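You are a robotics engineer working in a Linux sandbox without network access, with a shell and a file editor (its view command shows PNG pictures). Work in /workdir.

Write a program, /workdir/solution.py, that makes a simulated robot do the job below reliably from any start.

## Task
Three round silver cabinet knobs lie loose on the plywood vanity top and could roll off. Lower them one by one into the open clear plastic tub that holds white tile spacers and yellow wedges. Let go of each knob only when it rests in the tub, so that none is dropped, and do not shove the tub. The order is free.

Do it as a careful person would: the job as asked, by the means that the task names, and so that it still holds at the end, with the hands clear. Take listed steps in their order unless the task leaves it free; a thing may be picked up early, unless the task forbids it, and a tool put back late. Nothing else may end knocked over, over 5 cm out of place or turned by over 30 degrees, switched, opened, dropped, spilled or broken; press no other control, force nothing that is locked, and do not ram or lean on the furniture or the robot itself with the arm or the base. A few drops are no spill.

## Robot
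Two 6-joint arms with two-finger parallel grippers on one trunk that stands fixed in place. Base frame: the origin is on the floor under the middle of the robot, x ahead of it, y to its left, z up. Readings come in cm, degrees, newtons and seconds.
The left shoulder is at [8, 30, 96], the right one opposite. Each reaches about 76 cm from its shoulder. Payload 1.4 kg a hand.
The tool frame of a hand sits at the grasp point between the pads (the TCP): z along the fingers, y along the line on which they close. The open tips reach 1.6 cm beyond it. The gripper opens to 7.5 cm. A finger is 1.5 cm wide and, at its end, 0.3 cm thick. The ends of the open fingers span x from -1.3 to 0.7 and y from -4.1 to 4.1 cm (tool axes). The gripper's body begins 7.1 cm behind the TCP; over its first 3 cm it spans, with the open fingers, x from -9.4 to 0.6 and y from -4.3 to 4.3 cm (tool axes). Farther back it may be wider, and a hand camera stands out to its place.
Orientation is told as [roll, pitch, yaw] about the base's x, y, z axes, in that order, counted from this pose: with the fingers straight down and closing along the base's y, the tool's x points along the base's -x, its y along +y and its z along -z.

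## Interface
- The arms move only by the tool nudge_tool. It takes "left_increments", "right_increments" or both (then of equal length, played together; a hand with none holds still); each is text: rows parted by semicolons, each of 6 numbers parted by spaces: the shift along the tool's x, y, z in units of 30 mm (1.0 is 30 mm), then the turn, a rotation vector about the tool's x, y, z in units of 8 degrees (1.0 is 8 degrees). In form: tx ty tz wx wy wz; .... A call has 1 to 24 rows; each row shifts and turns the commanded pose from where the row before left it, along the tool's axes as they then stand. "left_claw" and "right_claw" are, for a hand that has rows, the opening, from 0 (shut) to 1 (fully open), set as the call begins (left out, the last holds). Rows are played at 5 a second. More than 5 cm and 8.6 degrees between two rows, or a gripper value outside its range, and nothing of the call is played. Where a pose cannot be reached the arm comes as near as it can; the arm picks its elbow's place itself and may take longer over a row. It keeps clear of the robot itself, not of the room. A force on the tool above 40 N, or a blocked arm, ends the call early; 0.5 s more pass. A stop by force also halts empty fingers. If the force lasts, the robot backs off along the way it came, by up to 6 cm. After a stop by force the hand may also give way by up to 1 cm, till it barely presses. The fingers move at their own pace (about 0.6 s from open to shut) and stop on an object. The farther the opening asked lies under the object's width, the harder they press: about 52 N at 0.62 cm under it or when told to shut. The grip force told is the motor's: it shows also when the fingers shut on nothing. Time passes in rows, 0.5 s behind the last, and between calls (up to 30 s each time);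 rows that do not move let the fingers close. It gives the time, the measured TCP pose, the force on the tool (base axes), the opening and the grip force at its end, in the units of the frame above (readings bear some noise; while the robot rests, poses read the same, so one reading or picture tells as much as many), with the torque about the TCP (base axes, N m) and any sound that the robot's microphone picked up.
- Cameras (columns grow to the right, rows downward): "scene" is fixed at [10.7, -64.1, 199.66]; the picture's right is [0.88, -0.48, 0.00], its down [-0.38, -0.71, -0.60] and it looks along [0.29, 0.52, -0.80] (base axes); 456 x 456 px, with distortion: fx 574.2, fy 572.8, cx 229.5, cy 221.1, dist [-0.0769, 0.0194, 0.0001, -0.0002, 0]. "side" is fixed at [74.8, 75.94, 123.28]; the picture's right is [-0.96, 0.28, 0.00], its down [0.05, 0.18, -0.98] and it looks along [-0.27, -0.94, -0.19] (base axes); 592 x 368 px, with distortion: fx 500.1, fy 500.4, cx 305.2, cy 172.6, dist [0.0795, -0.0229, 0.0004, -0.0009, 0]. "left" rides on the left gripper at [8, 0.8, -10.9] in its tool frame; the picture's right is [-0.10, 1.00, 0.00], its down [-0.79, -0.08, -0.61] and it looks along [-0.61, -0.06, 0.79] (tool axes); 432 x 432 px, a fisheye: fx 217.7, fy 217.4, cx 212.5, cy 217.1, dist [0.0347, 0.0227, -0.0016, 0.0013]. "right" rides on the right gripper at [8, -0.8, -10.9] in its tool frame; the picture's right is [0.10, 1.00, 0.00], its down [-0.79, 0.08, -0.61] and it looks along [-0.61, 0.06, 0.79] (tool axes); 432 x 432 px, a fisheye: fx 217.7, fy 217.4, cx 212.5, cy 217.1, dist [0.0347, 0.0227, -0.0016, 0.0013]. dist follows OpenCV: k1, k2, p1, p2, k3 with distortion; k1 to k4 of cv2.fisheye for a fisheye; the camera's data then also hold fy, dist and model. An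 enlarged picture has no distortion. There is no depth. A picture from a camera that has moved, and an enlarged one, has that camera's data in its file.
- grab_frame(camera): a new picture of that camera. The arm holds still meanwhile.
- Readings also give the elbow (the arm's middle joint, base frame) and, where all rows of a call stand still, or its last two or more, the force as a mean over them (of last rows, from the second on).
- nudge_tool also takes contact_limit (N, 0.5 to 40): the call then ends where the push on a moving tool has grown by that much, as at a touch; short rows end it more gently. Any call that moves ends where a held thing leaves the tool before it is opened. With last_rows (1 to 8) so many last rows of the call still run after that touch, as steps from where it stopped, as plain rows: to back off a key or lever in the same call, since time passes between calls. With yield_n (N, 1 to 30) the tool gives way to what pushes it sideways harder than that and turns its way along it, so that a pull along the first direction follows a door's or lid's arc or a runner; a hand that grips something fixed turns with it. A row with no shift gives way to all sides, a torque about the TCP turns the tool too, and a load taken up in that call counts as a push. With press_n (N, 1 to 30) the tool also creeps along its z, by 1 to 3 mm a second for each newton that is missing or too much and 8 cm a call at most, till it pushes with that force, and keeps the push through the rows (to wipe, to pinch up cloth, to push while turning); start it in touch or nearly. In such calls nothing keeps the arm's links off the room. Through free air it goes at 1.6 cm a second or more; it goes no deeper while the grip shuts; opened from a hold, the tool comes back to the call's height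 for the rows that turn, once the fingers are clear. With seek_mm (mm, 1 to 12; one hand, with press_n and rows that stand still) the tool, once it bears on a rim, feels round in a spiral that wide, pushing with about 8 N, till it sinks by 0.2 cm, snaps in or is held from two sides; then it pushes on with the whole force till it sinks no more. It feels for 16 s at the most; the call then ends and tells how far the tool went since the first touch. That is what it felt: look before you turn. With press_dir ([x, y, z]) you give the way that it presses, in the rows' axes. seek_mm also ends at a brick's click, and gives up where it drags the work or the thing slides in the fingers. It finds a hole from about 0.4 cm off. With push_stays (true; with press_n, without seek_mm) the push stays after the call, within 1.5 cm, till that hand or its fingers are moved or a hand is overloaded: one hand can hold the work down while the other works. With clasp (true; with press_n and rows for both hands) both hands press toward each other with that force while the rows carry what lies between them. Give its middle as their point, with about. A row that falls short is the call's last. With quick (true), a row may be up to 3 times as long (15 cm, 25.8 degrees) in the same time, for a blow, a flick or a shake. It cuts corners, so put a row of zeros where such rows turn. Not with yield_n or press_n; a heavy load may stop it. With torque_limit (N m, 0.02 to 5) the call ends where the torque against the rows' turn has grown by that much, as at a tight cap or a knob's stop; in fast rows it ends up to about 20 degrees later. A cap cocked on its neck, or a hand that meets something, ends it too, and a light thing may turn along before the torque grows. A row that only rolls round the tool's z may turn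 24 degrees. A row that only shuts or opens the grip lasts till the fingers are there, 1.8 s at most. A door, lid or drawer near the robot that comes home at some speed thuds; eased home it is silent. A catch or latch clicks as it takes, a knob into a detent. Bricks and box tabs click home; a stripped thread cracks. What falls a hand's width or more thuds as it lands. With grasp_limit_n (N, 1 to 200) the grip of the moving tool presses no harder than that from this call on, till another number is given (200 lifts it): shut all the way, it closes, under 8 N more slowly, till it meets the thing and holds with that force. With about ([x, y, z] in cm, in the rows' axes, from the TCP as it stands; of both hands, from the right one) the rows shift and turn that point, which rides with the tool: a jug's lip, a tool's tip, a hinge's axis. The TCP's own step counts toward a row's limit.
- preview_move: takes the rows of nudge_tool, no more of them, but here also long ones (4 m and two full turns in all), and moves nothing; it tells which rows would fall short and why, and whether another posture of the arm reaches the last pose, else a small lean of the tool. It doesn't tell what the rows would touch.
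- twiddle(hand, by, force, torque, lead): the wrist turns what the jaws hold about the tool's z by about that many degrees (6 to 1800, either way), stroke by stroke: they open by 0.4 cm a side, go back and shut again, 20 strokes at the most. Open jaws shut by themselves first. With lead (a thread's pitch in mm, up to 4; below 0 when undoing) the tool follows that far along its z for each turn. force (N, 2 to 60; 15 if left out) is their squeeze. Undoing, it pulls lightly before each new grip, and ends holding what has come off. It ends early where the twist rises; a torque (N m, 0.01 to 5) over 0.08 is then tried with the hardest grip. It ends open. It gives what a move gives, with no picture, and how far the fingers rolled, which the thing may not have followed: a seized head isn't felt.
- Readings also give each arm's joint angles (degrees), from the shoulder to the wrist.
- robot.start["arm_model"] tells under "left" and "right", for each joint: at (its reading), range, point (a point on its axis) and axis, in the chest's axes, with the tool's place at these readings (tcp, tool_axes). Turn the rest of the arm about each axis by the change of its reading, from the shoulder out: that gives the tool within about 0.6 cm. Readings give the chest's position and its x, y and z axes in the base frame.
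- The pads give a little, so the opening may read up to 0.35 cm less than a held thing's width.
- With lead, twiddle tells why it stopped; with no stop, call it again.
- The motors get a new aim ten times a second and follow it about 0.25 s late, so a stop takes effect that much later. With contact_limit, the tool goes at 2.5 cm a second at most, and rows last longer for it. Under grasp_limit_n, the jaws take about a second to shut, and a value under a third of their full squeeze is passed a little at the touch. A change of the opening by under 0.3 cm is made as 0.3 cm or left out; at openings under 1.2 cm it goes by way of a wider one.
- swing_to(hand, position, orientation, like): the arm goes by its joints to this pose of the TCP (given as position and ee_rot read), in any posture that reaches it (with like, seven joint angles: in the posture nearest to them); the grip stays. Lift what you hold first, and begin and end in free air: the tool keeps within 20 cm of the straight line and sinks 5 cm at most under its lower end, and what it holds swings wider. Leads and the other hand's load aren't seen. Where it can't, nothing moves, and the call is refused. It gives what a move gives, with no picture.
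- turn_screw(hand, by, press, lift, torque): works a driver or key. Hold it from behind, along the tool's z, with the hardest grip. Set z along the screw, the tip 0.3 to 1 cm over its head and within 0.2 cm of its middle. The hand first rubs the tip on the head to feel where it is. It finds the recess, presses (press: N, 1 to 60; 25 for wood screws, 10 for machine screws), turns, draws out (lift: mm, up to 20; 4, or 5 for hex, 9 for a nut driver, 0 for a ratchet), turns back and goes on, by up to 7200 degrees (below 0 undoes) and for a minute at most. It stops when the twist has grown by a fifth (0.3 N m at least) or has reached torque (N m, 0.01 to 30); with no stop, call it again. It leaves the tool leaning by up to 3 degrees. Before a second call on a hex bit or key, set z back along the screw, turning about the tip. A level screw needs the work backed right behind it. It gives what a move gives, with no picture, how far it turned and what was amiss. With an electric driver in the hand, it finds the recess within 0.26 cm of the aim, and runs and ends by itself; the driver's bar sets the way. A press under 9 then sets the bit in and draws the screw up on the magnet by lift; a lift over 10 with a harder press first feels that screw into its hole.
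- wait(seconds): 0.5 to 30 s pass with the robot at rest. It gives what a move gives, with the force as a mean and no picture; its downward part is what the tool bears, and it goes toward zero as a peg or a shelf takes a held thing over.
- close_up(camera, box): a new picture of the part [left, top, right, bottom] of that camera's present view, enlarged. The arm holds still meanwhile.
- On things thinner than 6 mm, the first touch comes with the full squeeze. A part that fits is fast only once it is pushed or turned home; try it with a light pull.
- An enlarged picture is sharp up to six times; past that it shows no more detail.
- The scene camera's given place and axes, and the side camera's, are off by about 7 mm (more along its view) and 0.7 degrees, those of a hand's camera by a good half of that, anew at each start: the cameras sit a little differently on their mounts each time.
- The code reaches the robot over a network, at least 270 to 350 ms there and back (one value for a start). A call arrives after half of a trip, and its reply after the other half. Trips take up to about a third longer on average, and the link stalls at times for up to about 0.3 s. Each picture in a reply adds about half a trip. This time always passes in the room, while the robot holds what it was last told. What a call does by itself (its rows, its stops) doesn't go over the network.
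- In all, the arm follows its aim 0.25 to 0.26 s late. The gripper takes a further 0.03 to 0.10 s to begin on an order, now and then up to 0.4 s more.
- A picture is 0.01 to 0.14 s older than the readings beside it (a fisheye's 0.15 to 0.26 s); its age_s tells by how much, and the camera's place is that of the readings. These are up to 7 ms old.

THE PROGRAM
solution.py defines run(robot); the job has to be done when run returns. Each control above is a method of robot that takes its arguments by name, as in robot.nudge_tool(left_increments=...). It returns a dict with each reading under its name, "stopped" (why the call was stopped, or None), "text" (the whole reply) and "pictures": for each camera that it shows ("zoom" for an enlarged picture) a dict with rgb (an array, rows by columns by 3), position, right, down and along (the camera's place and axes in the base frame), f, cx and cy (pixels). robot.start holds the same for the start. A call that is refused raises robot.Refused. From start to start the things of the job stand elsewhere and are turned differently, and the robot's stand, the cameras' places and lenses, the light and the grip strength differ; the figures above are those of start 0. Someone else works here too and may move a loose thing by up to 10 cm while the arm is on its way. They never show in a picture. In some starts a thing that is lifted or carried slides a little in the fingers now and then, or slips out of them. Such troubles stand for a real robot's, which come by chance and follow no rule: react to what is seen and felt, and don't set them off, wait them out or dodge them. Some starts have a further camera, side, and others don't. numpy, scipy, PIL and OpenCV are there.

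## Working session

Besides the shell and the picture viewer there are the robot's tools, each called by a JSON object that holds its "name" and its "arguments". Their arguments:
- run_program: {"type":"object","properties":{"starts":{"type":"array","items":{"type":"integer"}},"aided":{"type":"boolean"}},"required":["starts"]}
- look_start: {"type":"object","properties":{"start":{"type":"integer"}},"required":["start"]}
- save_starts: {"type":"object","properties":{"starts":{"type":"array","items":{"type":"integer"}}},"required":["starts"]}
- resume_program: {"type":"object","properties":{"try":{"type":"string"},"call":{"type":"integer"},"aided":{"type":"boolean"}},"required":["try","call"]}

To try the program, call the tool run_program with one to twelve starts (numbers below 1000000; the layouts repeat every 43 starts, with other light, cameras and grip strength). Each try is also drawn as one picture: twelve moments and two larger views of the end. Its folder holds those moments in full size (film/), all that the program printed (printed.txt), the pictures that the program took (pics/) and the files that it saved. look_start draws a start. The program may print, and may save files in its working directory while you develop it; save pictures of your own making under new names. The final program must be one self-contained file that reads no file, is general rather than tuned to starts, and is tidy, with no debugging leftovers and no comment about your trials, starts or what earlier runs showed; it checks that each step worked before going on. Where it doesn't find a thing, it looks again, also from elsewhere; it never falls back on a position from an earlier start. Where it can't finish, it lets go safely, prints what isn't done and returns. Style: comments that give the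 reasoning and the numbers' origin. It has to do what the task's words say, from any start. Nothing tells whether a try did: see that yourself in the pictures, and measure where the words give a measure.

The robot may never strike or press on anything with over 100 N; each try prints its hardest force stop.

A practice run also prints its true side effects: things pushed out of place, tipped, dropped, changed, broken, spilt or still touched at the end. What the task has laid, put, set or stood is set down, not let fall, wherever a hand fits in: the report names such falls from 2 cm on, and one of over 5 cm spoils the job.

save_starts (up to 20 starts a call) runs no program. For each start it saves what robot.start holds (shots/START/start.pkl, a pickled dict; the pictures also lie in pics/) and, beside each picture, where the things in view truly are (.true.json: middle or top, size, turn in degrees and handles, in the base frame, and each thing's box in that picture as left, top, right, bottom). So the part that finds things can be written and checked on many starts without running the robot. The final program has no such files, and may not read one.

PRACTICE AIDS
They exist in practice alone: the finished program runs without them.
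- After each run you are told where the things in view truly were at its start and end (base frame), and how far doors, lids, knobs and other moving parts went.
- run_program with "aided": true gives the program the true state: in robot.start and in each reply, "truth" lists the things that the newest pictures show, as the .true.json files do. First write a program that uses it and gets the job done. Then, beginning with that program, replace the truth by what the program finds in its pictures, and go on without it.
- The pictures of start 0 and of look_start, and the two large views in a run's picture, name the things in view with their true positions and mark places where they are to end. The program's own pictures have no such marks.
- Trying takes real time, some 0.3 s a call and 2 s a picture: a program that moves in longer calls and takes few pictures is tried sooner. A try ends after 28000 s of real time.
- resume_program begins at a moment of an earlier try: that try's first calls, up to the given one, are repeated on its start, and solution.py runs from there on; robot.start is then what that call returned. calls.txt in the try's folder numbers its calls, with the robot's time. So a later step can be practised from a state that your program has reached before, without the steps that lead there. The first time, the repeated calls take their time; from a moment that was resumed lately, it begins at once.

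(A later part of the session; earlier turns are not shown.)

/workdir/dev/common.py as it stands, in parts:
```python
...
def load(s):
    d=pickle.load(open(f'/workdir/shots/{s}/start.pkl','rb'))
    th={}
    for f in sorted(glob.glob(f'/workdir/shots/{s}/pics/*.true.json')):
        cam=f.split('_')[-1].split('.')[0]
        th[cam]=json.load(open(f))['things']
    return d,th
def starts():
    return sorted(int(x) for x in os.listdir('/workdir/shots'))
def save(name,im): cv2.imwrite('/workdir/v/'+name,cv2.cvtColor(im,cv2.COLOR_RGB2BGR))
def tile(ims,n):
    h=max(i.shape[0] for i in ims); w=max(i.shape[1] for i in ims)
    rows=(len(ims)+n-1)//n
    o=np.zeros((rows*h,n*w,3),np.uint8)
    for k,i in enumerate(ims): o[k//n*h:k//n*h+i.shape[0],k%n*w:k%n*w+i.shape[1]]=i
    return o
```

View /workdir/v/a.png

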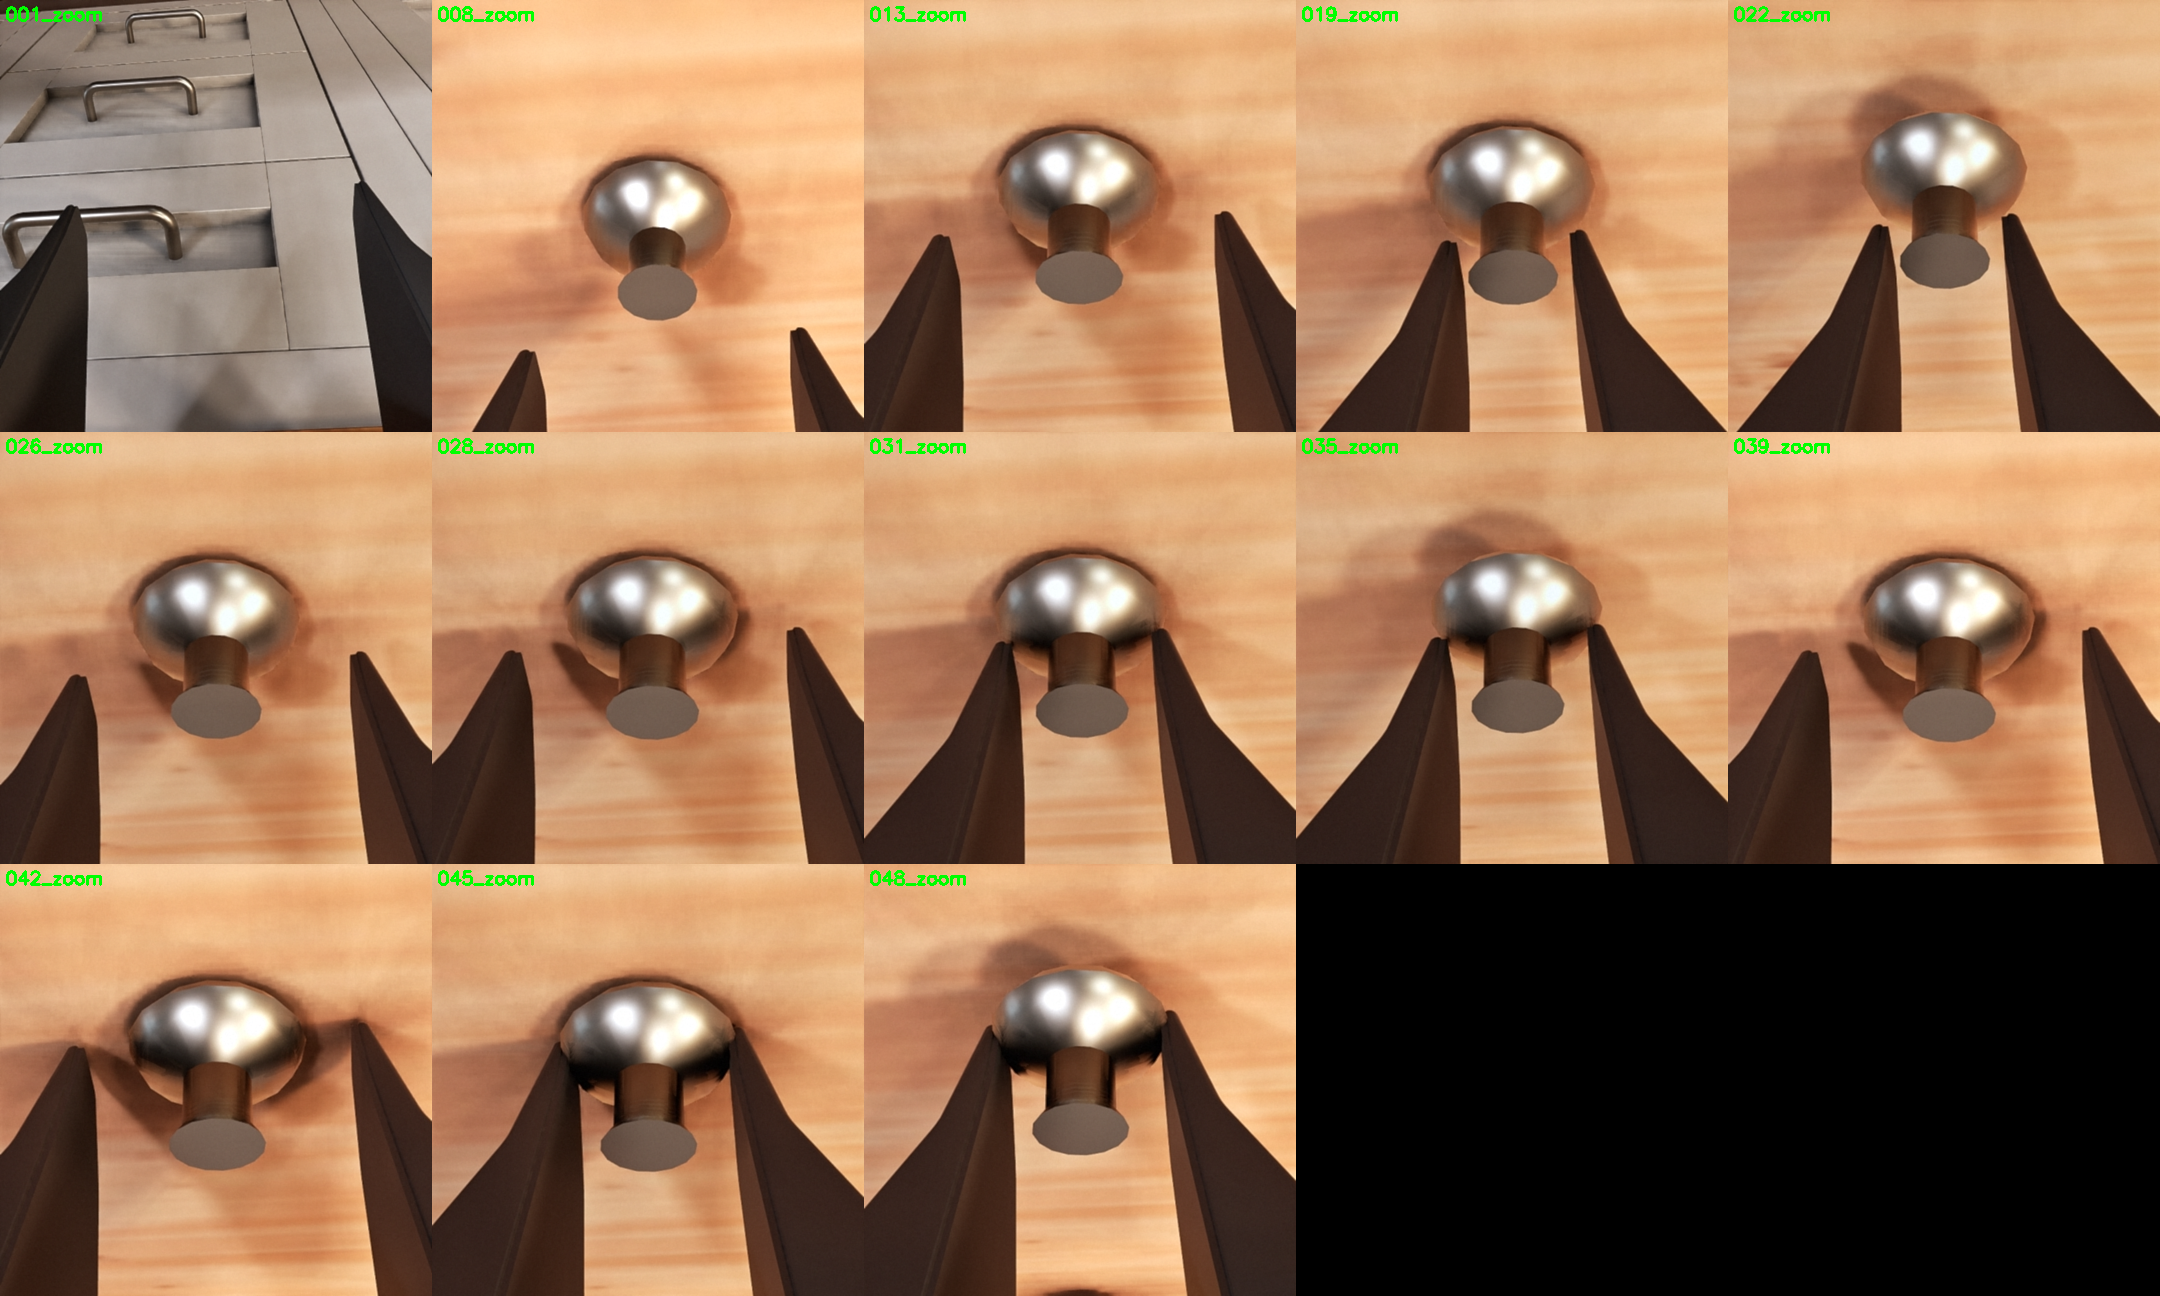

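```bash
cd /workdir; ls; ls dev; wc -l dev/*.py; cat dev/common.py dev/base0.py dev/kin.py
```

```text
dev
pics
runs
shots
solution.py
start0
v
base0.py
common.py
e1.py
e2.py
e3.py
e4.py
geo.py
kin.py
m1.py
m2.py
m3.py
m4.py
show.py
t_kin.py
vis0.py
vis1.py
   47 dev/base0.py
   17 dev/common.py
   40 dev/e1.py
   57 dev/e2.py
   64 dev/e3.py
   53 dev/e4.py
   16 dev/geo.py
   40 dev/kin.py
   23 dev/m1.py
   13 dev/m2.py
   21 dev/m3.py
   16 dev/m4.py
   10 dev/show.py
   19 dev/t_kin.py
  120 dev/vis0.py
   32 dev/vis1.py
  588 total
import pickle, json, glob, os, numpy as np, cv2
def load(s):
    d=pickle.load(open(f'/workdir/shots/{s}/start.pkl','rb'))
    th={}
    for f in sorted(glob.glob(f'/workdir/shots/{s}/pics/*.true.json')):
        cam=f.split('_')[-1].split('.')[0]
        th[cam]=json.load(open(f))['things']
    return d,th
def starts():
    return sorted(int(x) for x in os.listdir('/workdir/shots'))
def save(name,im): cv2.imwrite('/workdir/v/'+name,cv2.cvtColor(im,cv2.COLOR_RGB2BGR))
def tile(ims,n):
    h=max(i.shape[0] for i in ims); w=max(i.shape[1] for i in ims)
    rows=(len(ims)+n-1)//n
    o=np.zeros((rows*h,n*w,3),np.uint8)
    for k,i in enumerate(ims): o[k//n*h:k//n*h+i.shape[0],k%n*w:k%n*w+i.shape[1]]=i
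    return o
import numpy as np, cv2, pickle, math
from scipy.spatial.transform import Rotation as Rot
np.set_printoptions(precision=2,suppress=True,linewidth=200)
DOWN=np.diag([-1.,1,-1])
def rot_of(e): return Rot.from_euler('xyz',e,degrees=True).as_matrix()@DOWN
def euler_of(R): return Rot.from_matrix(R@DOWN).as_euler('xyz',degrees=True)
def tool(head,tilt): return Rot.from_euler('ZY',[head,-tilt],degrees=True).as_matrix()@DOWN
def project(pic,P):
    P=np.atleast_2d(P)-pic['position']
    x,y,z=P@pic['right'],P@pic['down'],P@pic['along']
    d=pic.get('dist'); m=pic.get('model')
    if m=='fisheye':
        r=np.hypot(x,y); t=np.arctan2(r,z)
        td=t*(1+d[0]*t**2+d[1]*t**4+d[2]*t**6+d[3]*t**8)
        u,v=x/r*td,y/r*td
    else:
        u,v=x/z,y/z
        if d is not None:
            r2=u*u+v*v; k=1+d[0]*r2+d[1]*r2**2+d[4]*r2**3
            u,v=u*k+2*d[2]*u*v+d[3]*(r2+2*u*u),v*k+d[2]*(r2+2*v*v)+2*d[3]*u*v
    return np.stack([pic['cx']+pic['f']*u,pic['cy']+pic.get('fy',pic['f'])*v],-1)
LOG=[]
def log(tag,r):
    LOG.append((tag,r)); return r
def dump():
    pickle.dump(LOG,open('log.pkl','wb'))
class Arm:
    def __init__(s,robot,side):
        s.robot=robot; s.side=side; s.take(robot.start); s.cp=s.p.copy(); s.cR=s.R.copy()
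    def take(s,r):
        s.r=r; s.p=np.array(r[s.side+'_position']); s.R=rot_of(r[s.side+'_ee_rot']); s.f=np.array(r[s.side+'_force'])
    def show(s,tag):
        r=s.r; print(tag,s.side,'t',r['clock'],'cmd',s.cp,'err',s.p-s.cp,'rerr',Rot.from_matrix(s.R@s.cR.T).as_rotvec(degrees=True),'F',s.f,'w',r[s.side+'_gripper_width'],r[s.side+'_gripper_force'],r['stopped'],list(r.get('pictures',{})),r[s.side+'_joint angles'])
    def move(s,p,R=None,step=3.,claw=None,still=0,tag='move',**kw):
        p=np.array(p,float); R=s.cR if R is None else R
        rv=Rot.from_matrix(s.cR.T@R).as_rotvec(degrees=True)
        n=max(1,int(np.ceil(max(np.linalg.norm(p-s.cp)/step,np.linalg.norm(rv)/6))))
        rows=[]; Rc=s.cR.copy(); d=(p-s.cp)/n
        for i in range(n):
            rows.append(np.r_[Rc.T@d/3,rv/n/8]); Rc=Rc@Rot.from_rotvec(rv/n,degrees=True).as_matrix()
        rows+=[np.zeros(6)]*still
        while rows:
            a={s.side+'_increments':'; '.join(' '.join('%.5f'%v for v in r) for r in rows[:24])}; rows=rows[24:]
            if claw is not None: a[s.side+'_claw']=claw
            r=s.robot.nudge_tool(**a,**kw); s.take(r); log(tag,r)
            if r['stopped']: break
        s.cp=p; s.cR=R; s.show(tag); return r
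class Kinematics:
    """Closed-form inverse kinematics, with all lengths and signs taken from arm_model.

    The first joint turns a vertical plane; shoulder, elbow and wrist pitch work in that plane;
    the last two axes (swing and roll) meet in one point, here called the wrist."""

    def __init__(self, model, chest):
        at, axis = np.array(model["at"]), np.array(model["axis"])
        point = np.array(model["point"]) + chest
        axes = np.array(model["tool_axes"]).T
        self.limits = np.array(model["range"])[[0, 1, 3, 4, 5, 6]]
        self.base = point[0]
        wrist = point[6] + axis[6] * ((point[5] - point[6]) @ axis[6])
        self.wrist_in_tool = axes.T @ (wrist - chest - model["tcp"])
        ahead = np.cross(axis[1], UP)
        self.shoulder = np.array([(point[1] - self.base) @ ahead, point[1][2]])
        self.lengths = np.linalg.norm(np.diff([point[1], point[3], point[4], wrist], axis=0), axis=1)
        self.signs = np.sign([axis[0][2], 1, 1, 1, axis[5] @ ahead * axes[:, 0] @ -ahead, axis[6] @ axes[:, 2]])
        self.zero = np.zeros(6)
        self.zero = at[[0, 1, 3, 4, 5, 6]] - self.solve(chest + model["tcp"], axes)[0]

    def solve(self, p, R):
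        wrist = p + R @ self.wrist_in_tool
        d = wrist - self.base
        turn = math.atan2(d[1], d[0])
        ahead = np.array([math.cos(turn), math.sin(turn), 0.0])
        across = np.cross(UP, ahead)
        z = R[:, 2]
        pitch = math.atan2(z @ ahead, z[2])
        link = ahead * math.sin(pitch) + UP * math.cos(pitch)
        upper, fore, hand = self.lengths
        u = d @ ahead - self.shoulder[0] - hand * math.sin(pitch)
        v = wrist[2] - self.shoulder[1] - hand * math.cos(pitch)
        span = math.hypot(u, v)
        bend = math.acos(np.clip((span**2 - upper**2 - fore**2) / (2 * upper * fore), -1, 1))
        lift = math.atan2(u, v) - math.atan2(fore * math.sin(bend), upper + fore * math.cos(bend))
        swing_axis = np.cross(across, link)
        roll = math.atan2(-R[:, 1] @ swing_axis, R[:, 0] @ swing_axis)
        q = np.degrees([turn, lift, bend, (pitch % (2*math.pi)) - lift - bend, math.asin(z @ across), roll])
        return q * self.signs + self.zero, upper + fore - span
```

```bash
cd /workdir; cat dev/vis0.py dev/vis1.py dev/e4.py dev/show.py
```

```text
UP=np.array([0,0,1.])
def unit(v): return v/np.linalg.norm(v,axis=-1,keepdims=True)
class View:
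    def __init__(self, picture):
        self.rgb = np.asarray(picture["rgb"])
        self.eye = np.array(picture["position"], float)
        self.axes = Rot.from_matrix(np.array([picture[k] for k in ("right", "down", "along")], float).T).as_matrix()
        self.focal = np.array([picture["f"], picture.get("fy", picture["f"])], float)
        self.centre = np.array([picture["cx"], picture["cy"]], float)
        self.fisheye = picture.get("model") == "fisheye"
        dist = picture.get("dist")
        self.dist = np.zeros(4) if dist is None else np.array(dist[:4] if self.fisheye else [dist[0], dist[1], dist[4], 0], float)
        self.size = np.array(self.rgb.shape[1::-1])
        self._grad=None
    def _stretch(self, t):
        s = t * t
        k = self.dist
        return 1 + s * (k[0] + s * (k[1] + s * (k[2] + s * k[3])))
    def project(self, points):
        c = (np.asarray(points, float) - self.eye) @ self.axes
        r = np.hypot(c[..., 0], c[..., 1]) + 1e-9
        t = np.arctan2(r, c[..., 2]) if self.fisheye else r / np.maximum(c[..., 2], 1e-3)
        return self.centre + self.focal * c[..., :2] * (t * self._stretch(np.minimum(t, 1.5)) / r)[..., None]
    def rays(self, pixels):
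        d = (np.asarray(pixels, float) - self.centre) / self.focal
        r = np.linalg.norm(d, axis=-1) + 1e-9
        t = r
        for _ in range(8):
            t = r / self._stretch(t)
        a = t if self.fisheye else np.arctan(t)
        return np.concatenate([d * (np.sin(a) / r)[..., None], np.cos(a)[..., None]], -1) @ self.axes.T
    def on_level(self, pixels, z):
        d = self.rays(pixels)
        return self.eye + d * ((z - self.eye[2]) / np.minimum(d[..., 2], -0.02))[..., None]
    def px_per_cm(self, point):
        side=unit(np.cross(point-self.eye,UP))
        return float(np.linalg.norm(self.project(point+0.5*side)-self.project(point-0.5*side)))
    def gradients(self,sigma):
        lab=cv2.cvtColor(self.rgb.astype(np.float32)/255,cv2.COLOR_RGB2Lab)*np.float32([1,1.5,1.5])
        lab=cv2.GaussianBlur(lab,(0,0),sigma)
        return cv2.Sobel(lab,-1,1,0,scale=sigma/8),cv2.Sobel(lab,-1,0,1,scale=sigma/8)
def sample(img,uv):
    uv=np.asarray(uv,np.float32); m=uv.reshape(-1,uv.shape[-2],2)
    o=cv2.remap(img,m,None,cv2.INTER_LINEAR)
    return o.reshape(uv.shape[:-1]+img.shape[2:])
PROFILE=np.array([(1.35,0),(1.58,0.4),(1.38,0.8),(0.595,1.2),(0.595,2.2),(0.79,2.5)])
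def knob_edges(elev,profile=None):
    """Local frame: z axis, x toward the camera."""
    pr=PROFILE if profile is None else profile
    pr=np.vstack([pr,[0,pr[-1,1]]])
    v=np.array([math.cos(elev),0,math.sin(elev)])
    seg=np.diff(pr,axis=0); nr,nz=seg[:,1],-seg[:,0]
    pts=[];tan=[]
    for i,(r,h) in enumerate(pr[:-1]):
        phi=np.linspace(-np.pi,np.pi,int(r*20)+8,endpoint=False)+0.05
        vis=lambda k: nr[k]*np.cos(phi)*v[0]+nz[k]*v[2]>0
        above=vis(i); below=vis(i-1) if i else np.zeros(len(phi),bool)
        keep={0:above&(np.cos(phi)>0.5),1:above,2:above&~below,3:above,4:above&False,5:above}[i]
        phi=phi[keep]
        pts.append(np.c_[r*np.cos(phi),r*np.sin(phi),0*phi+h]); tan.append(np.c_[-np.sin(phi),np.cos(phi),0*phi])
    for k in (1,2,3,4):
        c=-nz[k]*v[2]/(nr[k]*v[0])
        if abs(c)<0.95:
            n=max(1,int(np.linalg.norm(seg[k])/0.18))
            for s in (1,-1):
                e=np.array([c,s*math.sqrt(1-c*c),0]); rh=pr[k]+np.outer((np.arange(n)+.5)/n,seg[k])
                pts.append(np.outer(rh[:,0],e)+np.outer(rh[:,1],UP)); tan.append(np.tile(unit(seg[k,0]*e+seg[k,1]*UP),(n,1)))
    pts=np.vstack(pts); tan=np.vstack(tan)
    hidden=np.zeros(len(pts),bool)
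    for h in np.linspace(1.2,2.5,14):
        t=(h-pts[:,2])/max(v[2],0.05)
        hidden|=(t>0.05)&(np.hypot(pts[:,0]+t*v[0],pts[:,1])<np.interp(h,pr[3:6,1],pr[3:6,0])-0.01)
    return pts[~hidden],tan[~hidden]
def knob_outline(view,foot,axis,profile=None):
    v=unit(view.eye-foot-axis*1.0); s=float(v@axis); x=unit(v-s*axis); F=np.array([x,np.cross(axis,x),axis])
    p,t=knob_edges(math.asin(s),profile)
    return foot+p@F,t@F
def normals(view,P,T):
    uv=view.project(P); d=unit(view.project(P+0.02*T)-uv); return uv,np.c_[-d[:,1],d[:,0]]
def edge_strength(g,uv,n):
    d=sample(g[0],uv)*n[...,0:1]+sample(g[1],uv)*n[...,1:2]
    return np.linalg.norm(d,axis=-1)
def fit_knob(view,foot,axis,profile=None,free_axis=True,reaches=(0.3,0.2,0.12,0.08,0.08)):
    s=view.px_per_cm(foot); g=view.gradients(max(0.8,s*0.025))
    foot=np.array(foot,float); axis0=axis=np.array(axis,float)
    for reach in reaches:
        P,T=knob_outline(view,foot,axis,profile); uv,n=normals(view,P,T)
        R=max(reach*s,1.5); off=np.linspace(-R,R,25)
        e=edge_strength(g,uv[:,None]+off[None,:,None]*n[:,None],n[:,None])
        k=(e*np.exp(-0.5*(off/R)**2*2)).argmax(1); 
        near=np.abs(off[None]-off[k][:,None])<=max(1.0,R/12*1.01)
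        wgt=near*e**4+1e-9
        d=(wgt*off).sum(1)/wgt.sum(1); st=e[np.arange(len(k)),k]; w0=st/(st+2)
        a=unit(np.cross(axis,view.eye-foot)); b=np.cross(axis,a); mid=foot+axis
        moves=[np.eye(3)[i]+0*P for i in range(3)]+[np.cross(a,P-mid),np.cross(b,P-mid)]
        J=np.array([((view.project(P+1e-3*m)-uv)*n).sum(1)/1e-3 for m in moves]).T
        x=np.zeros(5); prior=np.diag([1e-3]*3+[30 if free_axis else 1e9]*2)
        for it in range(5):
            r=d-J@x; w=w0/(1+(r/max(0.5,R*(0.5 if it<2 else 0.25)))**2)
            x=np.linalg.solve(J.T@(J*w[:,None])+prior,J.T@(w*d))
        axis=Rot.from_rotvec(x[3]*a+x[4]*b).apply(axis); foot=mid+x[:3]-axis
    r=d-J@x
    return foot,axis,float(np.mean(w0*(np.abs(r)<max(0.8,0.035*s)))),r,w
def draw_knob(view,foot,axis,scale=3,half=2.3,profile=None):
    s=view.px_per_cm(foot); c=view.project(foot+axis*1.1); h=half*s; k=300/h
    M=np.array([[k,0,300-k*c[0]],[0,k,300-k*c[1]]]); im=cv2.warpAffine(view.rgb,M,(600,600),flags=cv2.INTER_CUBIC)
    P,T=knob_outline(view,foot,axis,profile)
    for u in (view.project(P)-c)*k+300: cv2.circle(im,(int(round(u[0])),int(round(u[1]))),2,(0,255,0),-1)
    return im
def search_knob(view,foot,axis,reach_px,ranges):
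    s=view.px_per_cm(foot); g=view.gradients(max(1,s*0.06)); best=(-1,)
    step=max(1,s*0.07); o=np.arange(-reach_px,reach_px+.1,step); O=np.stack(np.meshgrid(o,o),-1).reshape(-1,2)
    for k in ranges:
        f=view.eye+(foot+axis-view.eye)*k-axis
        uv,n=normals(view,*knob_outline(view,f,axis)); t=np.c_[n[:,1],-n[:,0]]
        U=uv[None]+O[:,None]; gx,gy=sample(g[0],U),sample(g[1],U)
        en=np.linalg.norm(gx*n[:,0:1]+gy*n[:,1:2],axis=-1); et=np.linalg.norm(gx*t[:,0:1]+gy*t[:,1:2],axis=-1)
        sc=(np.maximum(en-et,0)/(en+2)).mean(1); i=sc.argmax()
        if sc[i]>best[0]: best=(sc[i],view.eye+view.rays(view.project(f+axis)+O[i])*np.linalg.norm(f+axis-view.eye)-axis)
    return best
def finger_edges(opening):
    pts=[];tan=[]
    for s in (1,-1):
        y=s*opening/2
        for a,b,n in [((-0.42,y+s*TH[2],1.6),(-1.8,y+s*TH[3],0.05),10),((0.7,y+s*TH[0],1.6),(0.86,y+s*TH[1],-0.4),10),((0.7,y+s*0.12,1.6),(0.7,y+s*0.23,1.6),6)]:
            a=np.array(a);b=np.array(b); t=(np.arange(n)+.5)/n
            pts.append(a+np.outer(t,b-a)); tan.append(np.tile(unit(b-a),(n,1)))
    inside=np.vstack([np.tile([0.5,s*(opening/2+0.2),0.6],(26,1)) for s in (1,-1)])
    return np.vstack(pts),np.vstack(tan),inside
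TH=[0.3,0.57,0,0]
def fit_fingers(view,p,R,opening):
    P,T,I=finger_edges(opening); P=p+P@R.T; T=T@R.T; I=p+I@R.T
    s=view.px_per_cm(p); lum=np.log(view.rgb.astype(np.float32).max(2)+12)
    def grad(sig):
        g=cv2.GaussianBlur(lum,(0,0),sig); return np.dstack([cv2.Sobel(g,-1,1,0),cv2.Sobel(g,-1,0,1)])*sig/8
    def nrm(Q):
        uv,n=normals(view,Q,T); return uv,n*np.sign(((uv-view.project(I+Q-P))*n).sum(1))[:,None]
    g=grad(max(1,0.06*s)); best=(-1,)
    o=np.arange(-1.2*s,1.2*s,0.06*s); O=np.stack(np.meshgrid(o,o),-1).reshape(-1,2); mid=P.mean(0)
    for k in np.arange(0.9,1.11,0.02):
        m=view.eye+(mid-view.eye)*k; uv,n=nrm(P+m-mid); e=np.maximum((sample(g,uv[None]+O[:,None])*n).sum(-1),0)
        sc=(e/(e+0.15)).mean(1); i=sc.argmax()
        if sc[i]>best[0]: best=(sc[i],view.eye+view.rays(view.project(m)+O[i])*np.linalg.norm(m-view.eye)-mid)
    sh=best[1]; g=grad(max(0.7,0.02*s))
    for reach in (0.15,0.1,0.08):
        uv,n=nrm(P+sh); Rr=max(1.5,reach*s); off=np.linspace(-Rr,Rr,25)
        e=np.maximum((sample(g,uv[:,None]+off[None,:,None]*n[:,None])*n[:,None]).sum(-1),0)**4+1e-12; d=(e*off).sum(1)/e.sum(1)
        J=np.array([((view.project(P+sh+1e-3*m)-uv)*n).sum(1)/1e-3 for m in np.eye(3)]).T; x=np.zeros(3)
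        for it in range(4):
            w=1/(1+((d-J@x)/(0.4*Rr))**2); x=np.linalg.solve(J.T@(J*w[:,None]),J.T@(w*d))
        sh=sh+x
    return R.T@sh,best[0],(d-J@x)/s,view.project(P+sh)
def run(robot):
    try: run2(robot)
    finally: dump()
CORNER=np.array([0.7,0,1.6])
def zoomv(robot,cam,v,P,half,tag):
    u,w=v.project(P); W,H=v.size
    u=np.clip(u,half,W-half); w=np.clip(w,half,H-half)
    r=robot.close_up(camera=cam,box=[int(u-half),int(w-half),int(u+half),int(w+half)]); log(tag,r); return View(r['pictures']['zoom']),r
def tr(r):
    return [(t['name'][:5],t['centre'],t['tilt']) for t in r['truth'] if 'knob' in t['name'] or 'tub' in t['name']]
def settle(L,p,n=3,tol=0.12):
    for i in range(n):
        if np.linalg.norm(np.array(p)-L.p)<tol: break
        L.move(L.cp+0.8*(np.array(p)-L.p),tag='corr')
def handview(L,st):
    v=View(st['pictures'][L.side]); p0=np.array(st[L.side+'_position']); R0=rot_of(st[L.side+'_ee_rot'])
    v.eye=L.p+L.R@(R0.T@(v.eye-p0)-L.shift); v.axes=L.R@R0.T@v.axes; return v
def look(robot,L,st,K,half=55):
    v,r=zoomv(robot,L.side,handview(L,st),K+UP*1.2,half,'knob hand'); v.eye=v.eye-L.R@L.shift
    sc,f=search_knob(v,K,UP,2.5*v.px_per_cm(K),[0.88,0.94,1,1.06,1.12]); f,a,q,res,w=fit_knob(v,f,UP)
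    ax=np.cross(a,UP); E=Rot.from_rotvec(ax).as_matrix(); tip=L.p+L.R@CORNER
    rel=E@(tip-f); fw=unit(L.R[:,2]*[1,1,0])
    print('   LOOK sc %.2f q %.2f'%(sc,q),'foot',f,'axis',np.degrees(a[:2]),'tip fwd %.2f lat %.2f h %.2f'%(rel@fw,rel@np.cross(UP,fw),rel[2]),tr(r))
    return f,rel
def run2(robot):
    st=robot.start; log('start',st); P=st['pictures']
    L=Arm(robot,'left'); L.shift=np.zeros(3)
    v,r=zoomv(robot,'left',handview(L,st),L.p+L.R@[0,0,0.5],78,'fingers')
    L.shift,sc,_,_=fit_fingers(v,L.p,L.R,7.5); print('shift',L.shift,sc)
    ks=[np.array(t['centre'])-[0,0,1.2] for t in st['truth'] if 'knob' in t['name']]
    K=min(ks,key=lambda k:np.hypot(k[0]-6,k[1]-30)); rad=np.hypot(K[0]-6,K[1]-30); head=np.degrees(np.arctan2(K[1]-30,K[0]-6))
    tilt=20 if rad<45 else 40
    T=tool(head,tilt); fw=unit(T[:,2]*[1,1,0]); print(K,head,tilt)
    L.move(L.cp+[0,0,11])
    L.move(K+[0,0,7]-T@CORNER,T,claw=0.65)
    L.move(K+[0,0,4]-T@CORNER,T)
    r=log('hand',robot.grab_frame(camera='left'))
    K=min([np.array(t['centre'])-[0,0,1.2] for t in r['truth'] if 'knob' in t['name']],key=lambda k:np.linalg.norm(k-K))
    L.move(K+[0,0,3.5]-T@CORNER,T)
    for h,f0 in [(1.7,0),(0.9,0),(0.1,0)]:
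        for it in range(2):
            K,rel=look(robot,L,st,K); d=UP*h+f0*fw-rel
            if np.linalg.norm(d)<0.15: break
            G=L.p+d; L.move(L.cp+d,step=1); settle(L,G,2)
        L.move(L.cp,claw=0,still=1,grasp_limit_n=12)
        K,rel=look(robot,L,st,K)
        r=L.move(L.cp+[0,0,2.0],step=0.7)
        if r['stopped']: L.cp=L.p.copy(); L.cR=L.R.copy(); look(robot,L,st,K)
        else:
            r=L.move(L.cp,still=8); look(robot,L,st,K+[0,0,1.5])
            if r['stopped']: L.cp=L.p.copy(); L.cR=L.R.copy()
            else: L.move(L.cp-[0,0,2.0],step=0.7)
        L.move(L.cp,claw=0.65)
import sys,glob
from common import *
d=sys.argv[1]; 
if not os.path.isdir(d): d=sorted(glob.glob('/workdir/runs/*'+d+'*'))[-1]
n=int(sys.argv[2]); names=sys.argv[3:]
ims=[]
for k in names:
    for f in sorted(glob.glob(f'{d}/pics/{k}*.png')):
        im=cv2.imread(f)[:,:,::-1].copy(); cv2.putText(im,os.path.basename(f)[:-4],(5,20),0,0.6,(0,255,0),2); ims.append(im)
save('a.png',tile(ims,n))
```

```bash
cd /workdir/dev; cat > t0.py <<'E'
from common import *
for a in (0,1):
    ims=[]
    for s in starts()[a*10:a*10+10]:
        d,th=load(s); im=d['pictures']['scene']['rgb'].copy(); cv2.putText(im,str(s),(5,20),0,0.7,(0,255,0),2); ims.append(im)
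    save(f'sc{a}.png',tile(ims,4))
d,th=load(0)
print(d.keys())
for t in th['scene']: print(t)
E
python t0.py; ls ../runs
```

```text
dict_keys(['stopped', 'text', 'clock', 'left_position', 'left_ee_rot', 'left_force', 'left_moment', 'left_gripper_width', 'left_gripper_force', 'left_joint angles', 'left_elbow', 'right_position', 'right_ee_rot', 'right_force', 'right_moment', 'right_gripper_width', 'right_gripper_force', 'right_joint angles', 'right_elbow', 'chest position', 'chest axes', 'pictures', 'arm_model'])
{'name': 'cabinet knob', 'centre': [54.1, 18.9, 90.8], 'size': [3.2, 3.2, 2.5], 'yaw': 76.0, 'tilt': 0, 'foot_top_z': [89.6, 92.1], 'box': [222, 179, 235, 191]}
{'name': 'clear plastic tub', 'centre': [66.5, 4.9, 93.5], 'size': [13.5, 15.0, 7.8], 'yaw': -94.0, 'tilt': 0, 'foot_top_z': [89.6, 97.4], 'box': [264, 158, 346, 232]}
{'name': 'cabinet knob', 'centre': [46.7, -11.1, 90.8], 'size': [3.2, 3.2, 2.5], 'yaw': -66.0, 'tilt': 0, 'foot_top_z': [89.6, 92.1], 'box': [256, 283, 271, 298]}
{'name': 'cabinet knob', 'centre': [52.0, -1.1, 90.8], 'size': [3.2, 3.2, 2.5], 'yaw': 30.0, 'tilt': 0, 'foot_top_z': [89.6, 92.1], 'box': [255, 240, 269, 253]}
{'name': 'construction screw', 'centre': [50.9, -19.5, 90.4], 'size': [7.4, 0.7, 0.8], 'yaw': -88.0, 'tilt': 0, 'foot_top_z': [90.0, 90.8]}
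{'name': 'construction screw', 'centre': [50.9, -19.5, 91.2], 'size': [7.4, 0.7, 0.8], 'yaw': 92.0, 'tilt': 0, 'foot_top_z': [90.8, 91.6]}
{'name': 'construction screw', 'centre': [50.9, -19.5, 92.0], 'size': [7.4, 0.7, 0.8], 'yaw': -88.0, 'tilt': 0, 'foot_top_z': [91.6, 92.4]}
{'name': 'construction screw', 'centre': [52.0, -20.1, 90.4], 'size': [7.4, 0.7, 0.8], 'yaw': 92.0, 'tilt': 0, 'foot_top_z': [90.0, 90.8]}
{'name': 'construction screw', 'centre': [50.9, -19.5, 92.8], 'size': [7.4, 0.7, 0.8], 'yaw': 91.0, 'tilt': 0, 'foot_top_z': [92.4, 93.2]}
{'name': 'construction screw', 'centre': [52.0, -20.1, 91.2], 'size': [7.4, 0.7, 0.8], 'yaw': -88.0, 'tilt': 0, 'foot_top_z': [90.8, 91.6]}
{'name': 'construction screw', 'centre': [52.0, -20.1, 92.0], 'size': [7.4, 0.7, 0.8], 'yaw': 92.0, 'tilt': 0, 'foot_top_z': [91.6, 92.4]}
{'name': 'construction screw', 'centre': [50.9, -19.5, 93.6], 'size': [7.4, 0.7, 0.8], 'yaw': -88.0, 'tilt': 0, 'foot_top_z': [93.2, 94.0]}
{'name': 'construction screw', 'centre': [52.0, -20.1, 92.8], 'size': [7.4, 0.7, 0.8], 'yaw': -88.0, 'tilt': 0, 'foot_top_z': [92.4, 93.2]}
{'name': 'construction screw', 'centre': [52.0, -20.1, 93.6], 'size': [7.4, 0.7, 0.8], 'yaw': 91.0, 'tilt': 0, 'foot_top_z': [93.2, 94.0]}
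{'name': 'construction screw', 'centre': [53.0, -19.4, 90.4], 'size': [7.4, 0.7, 0.8], 'yaw': -89.0, 'tilt': 0, 'foot_top_z': [90.0, 90.8]}
{'name': 'construction screw', 'centre': [53.0, -19.4, 91.2], 'size': [7.4, 0.7, 0.8], 'yaw': 92.0, 'tilt': 0, 'foot_top_z': [90.8, 91.6]}
002_start0
003_start0
004_start0
005_start1
005_start18
```

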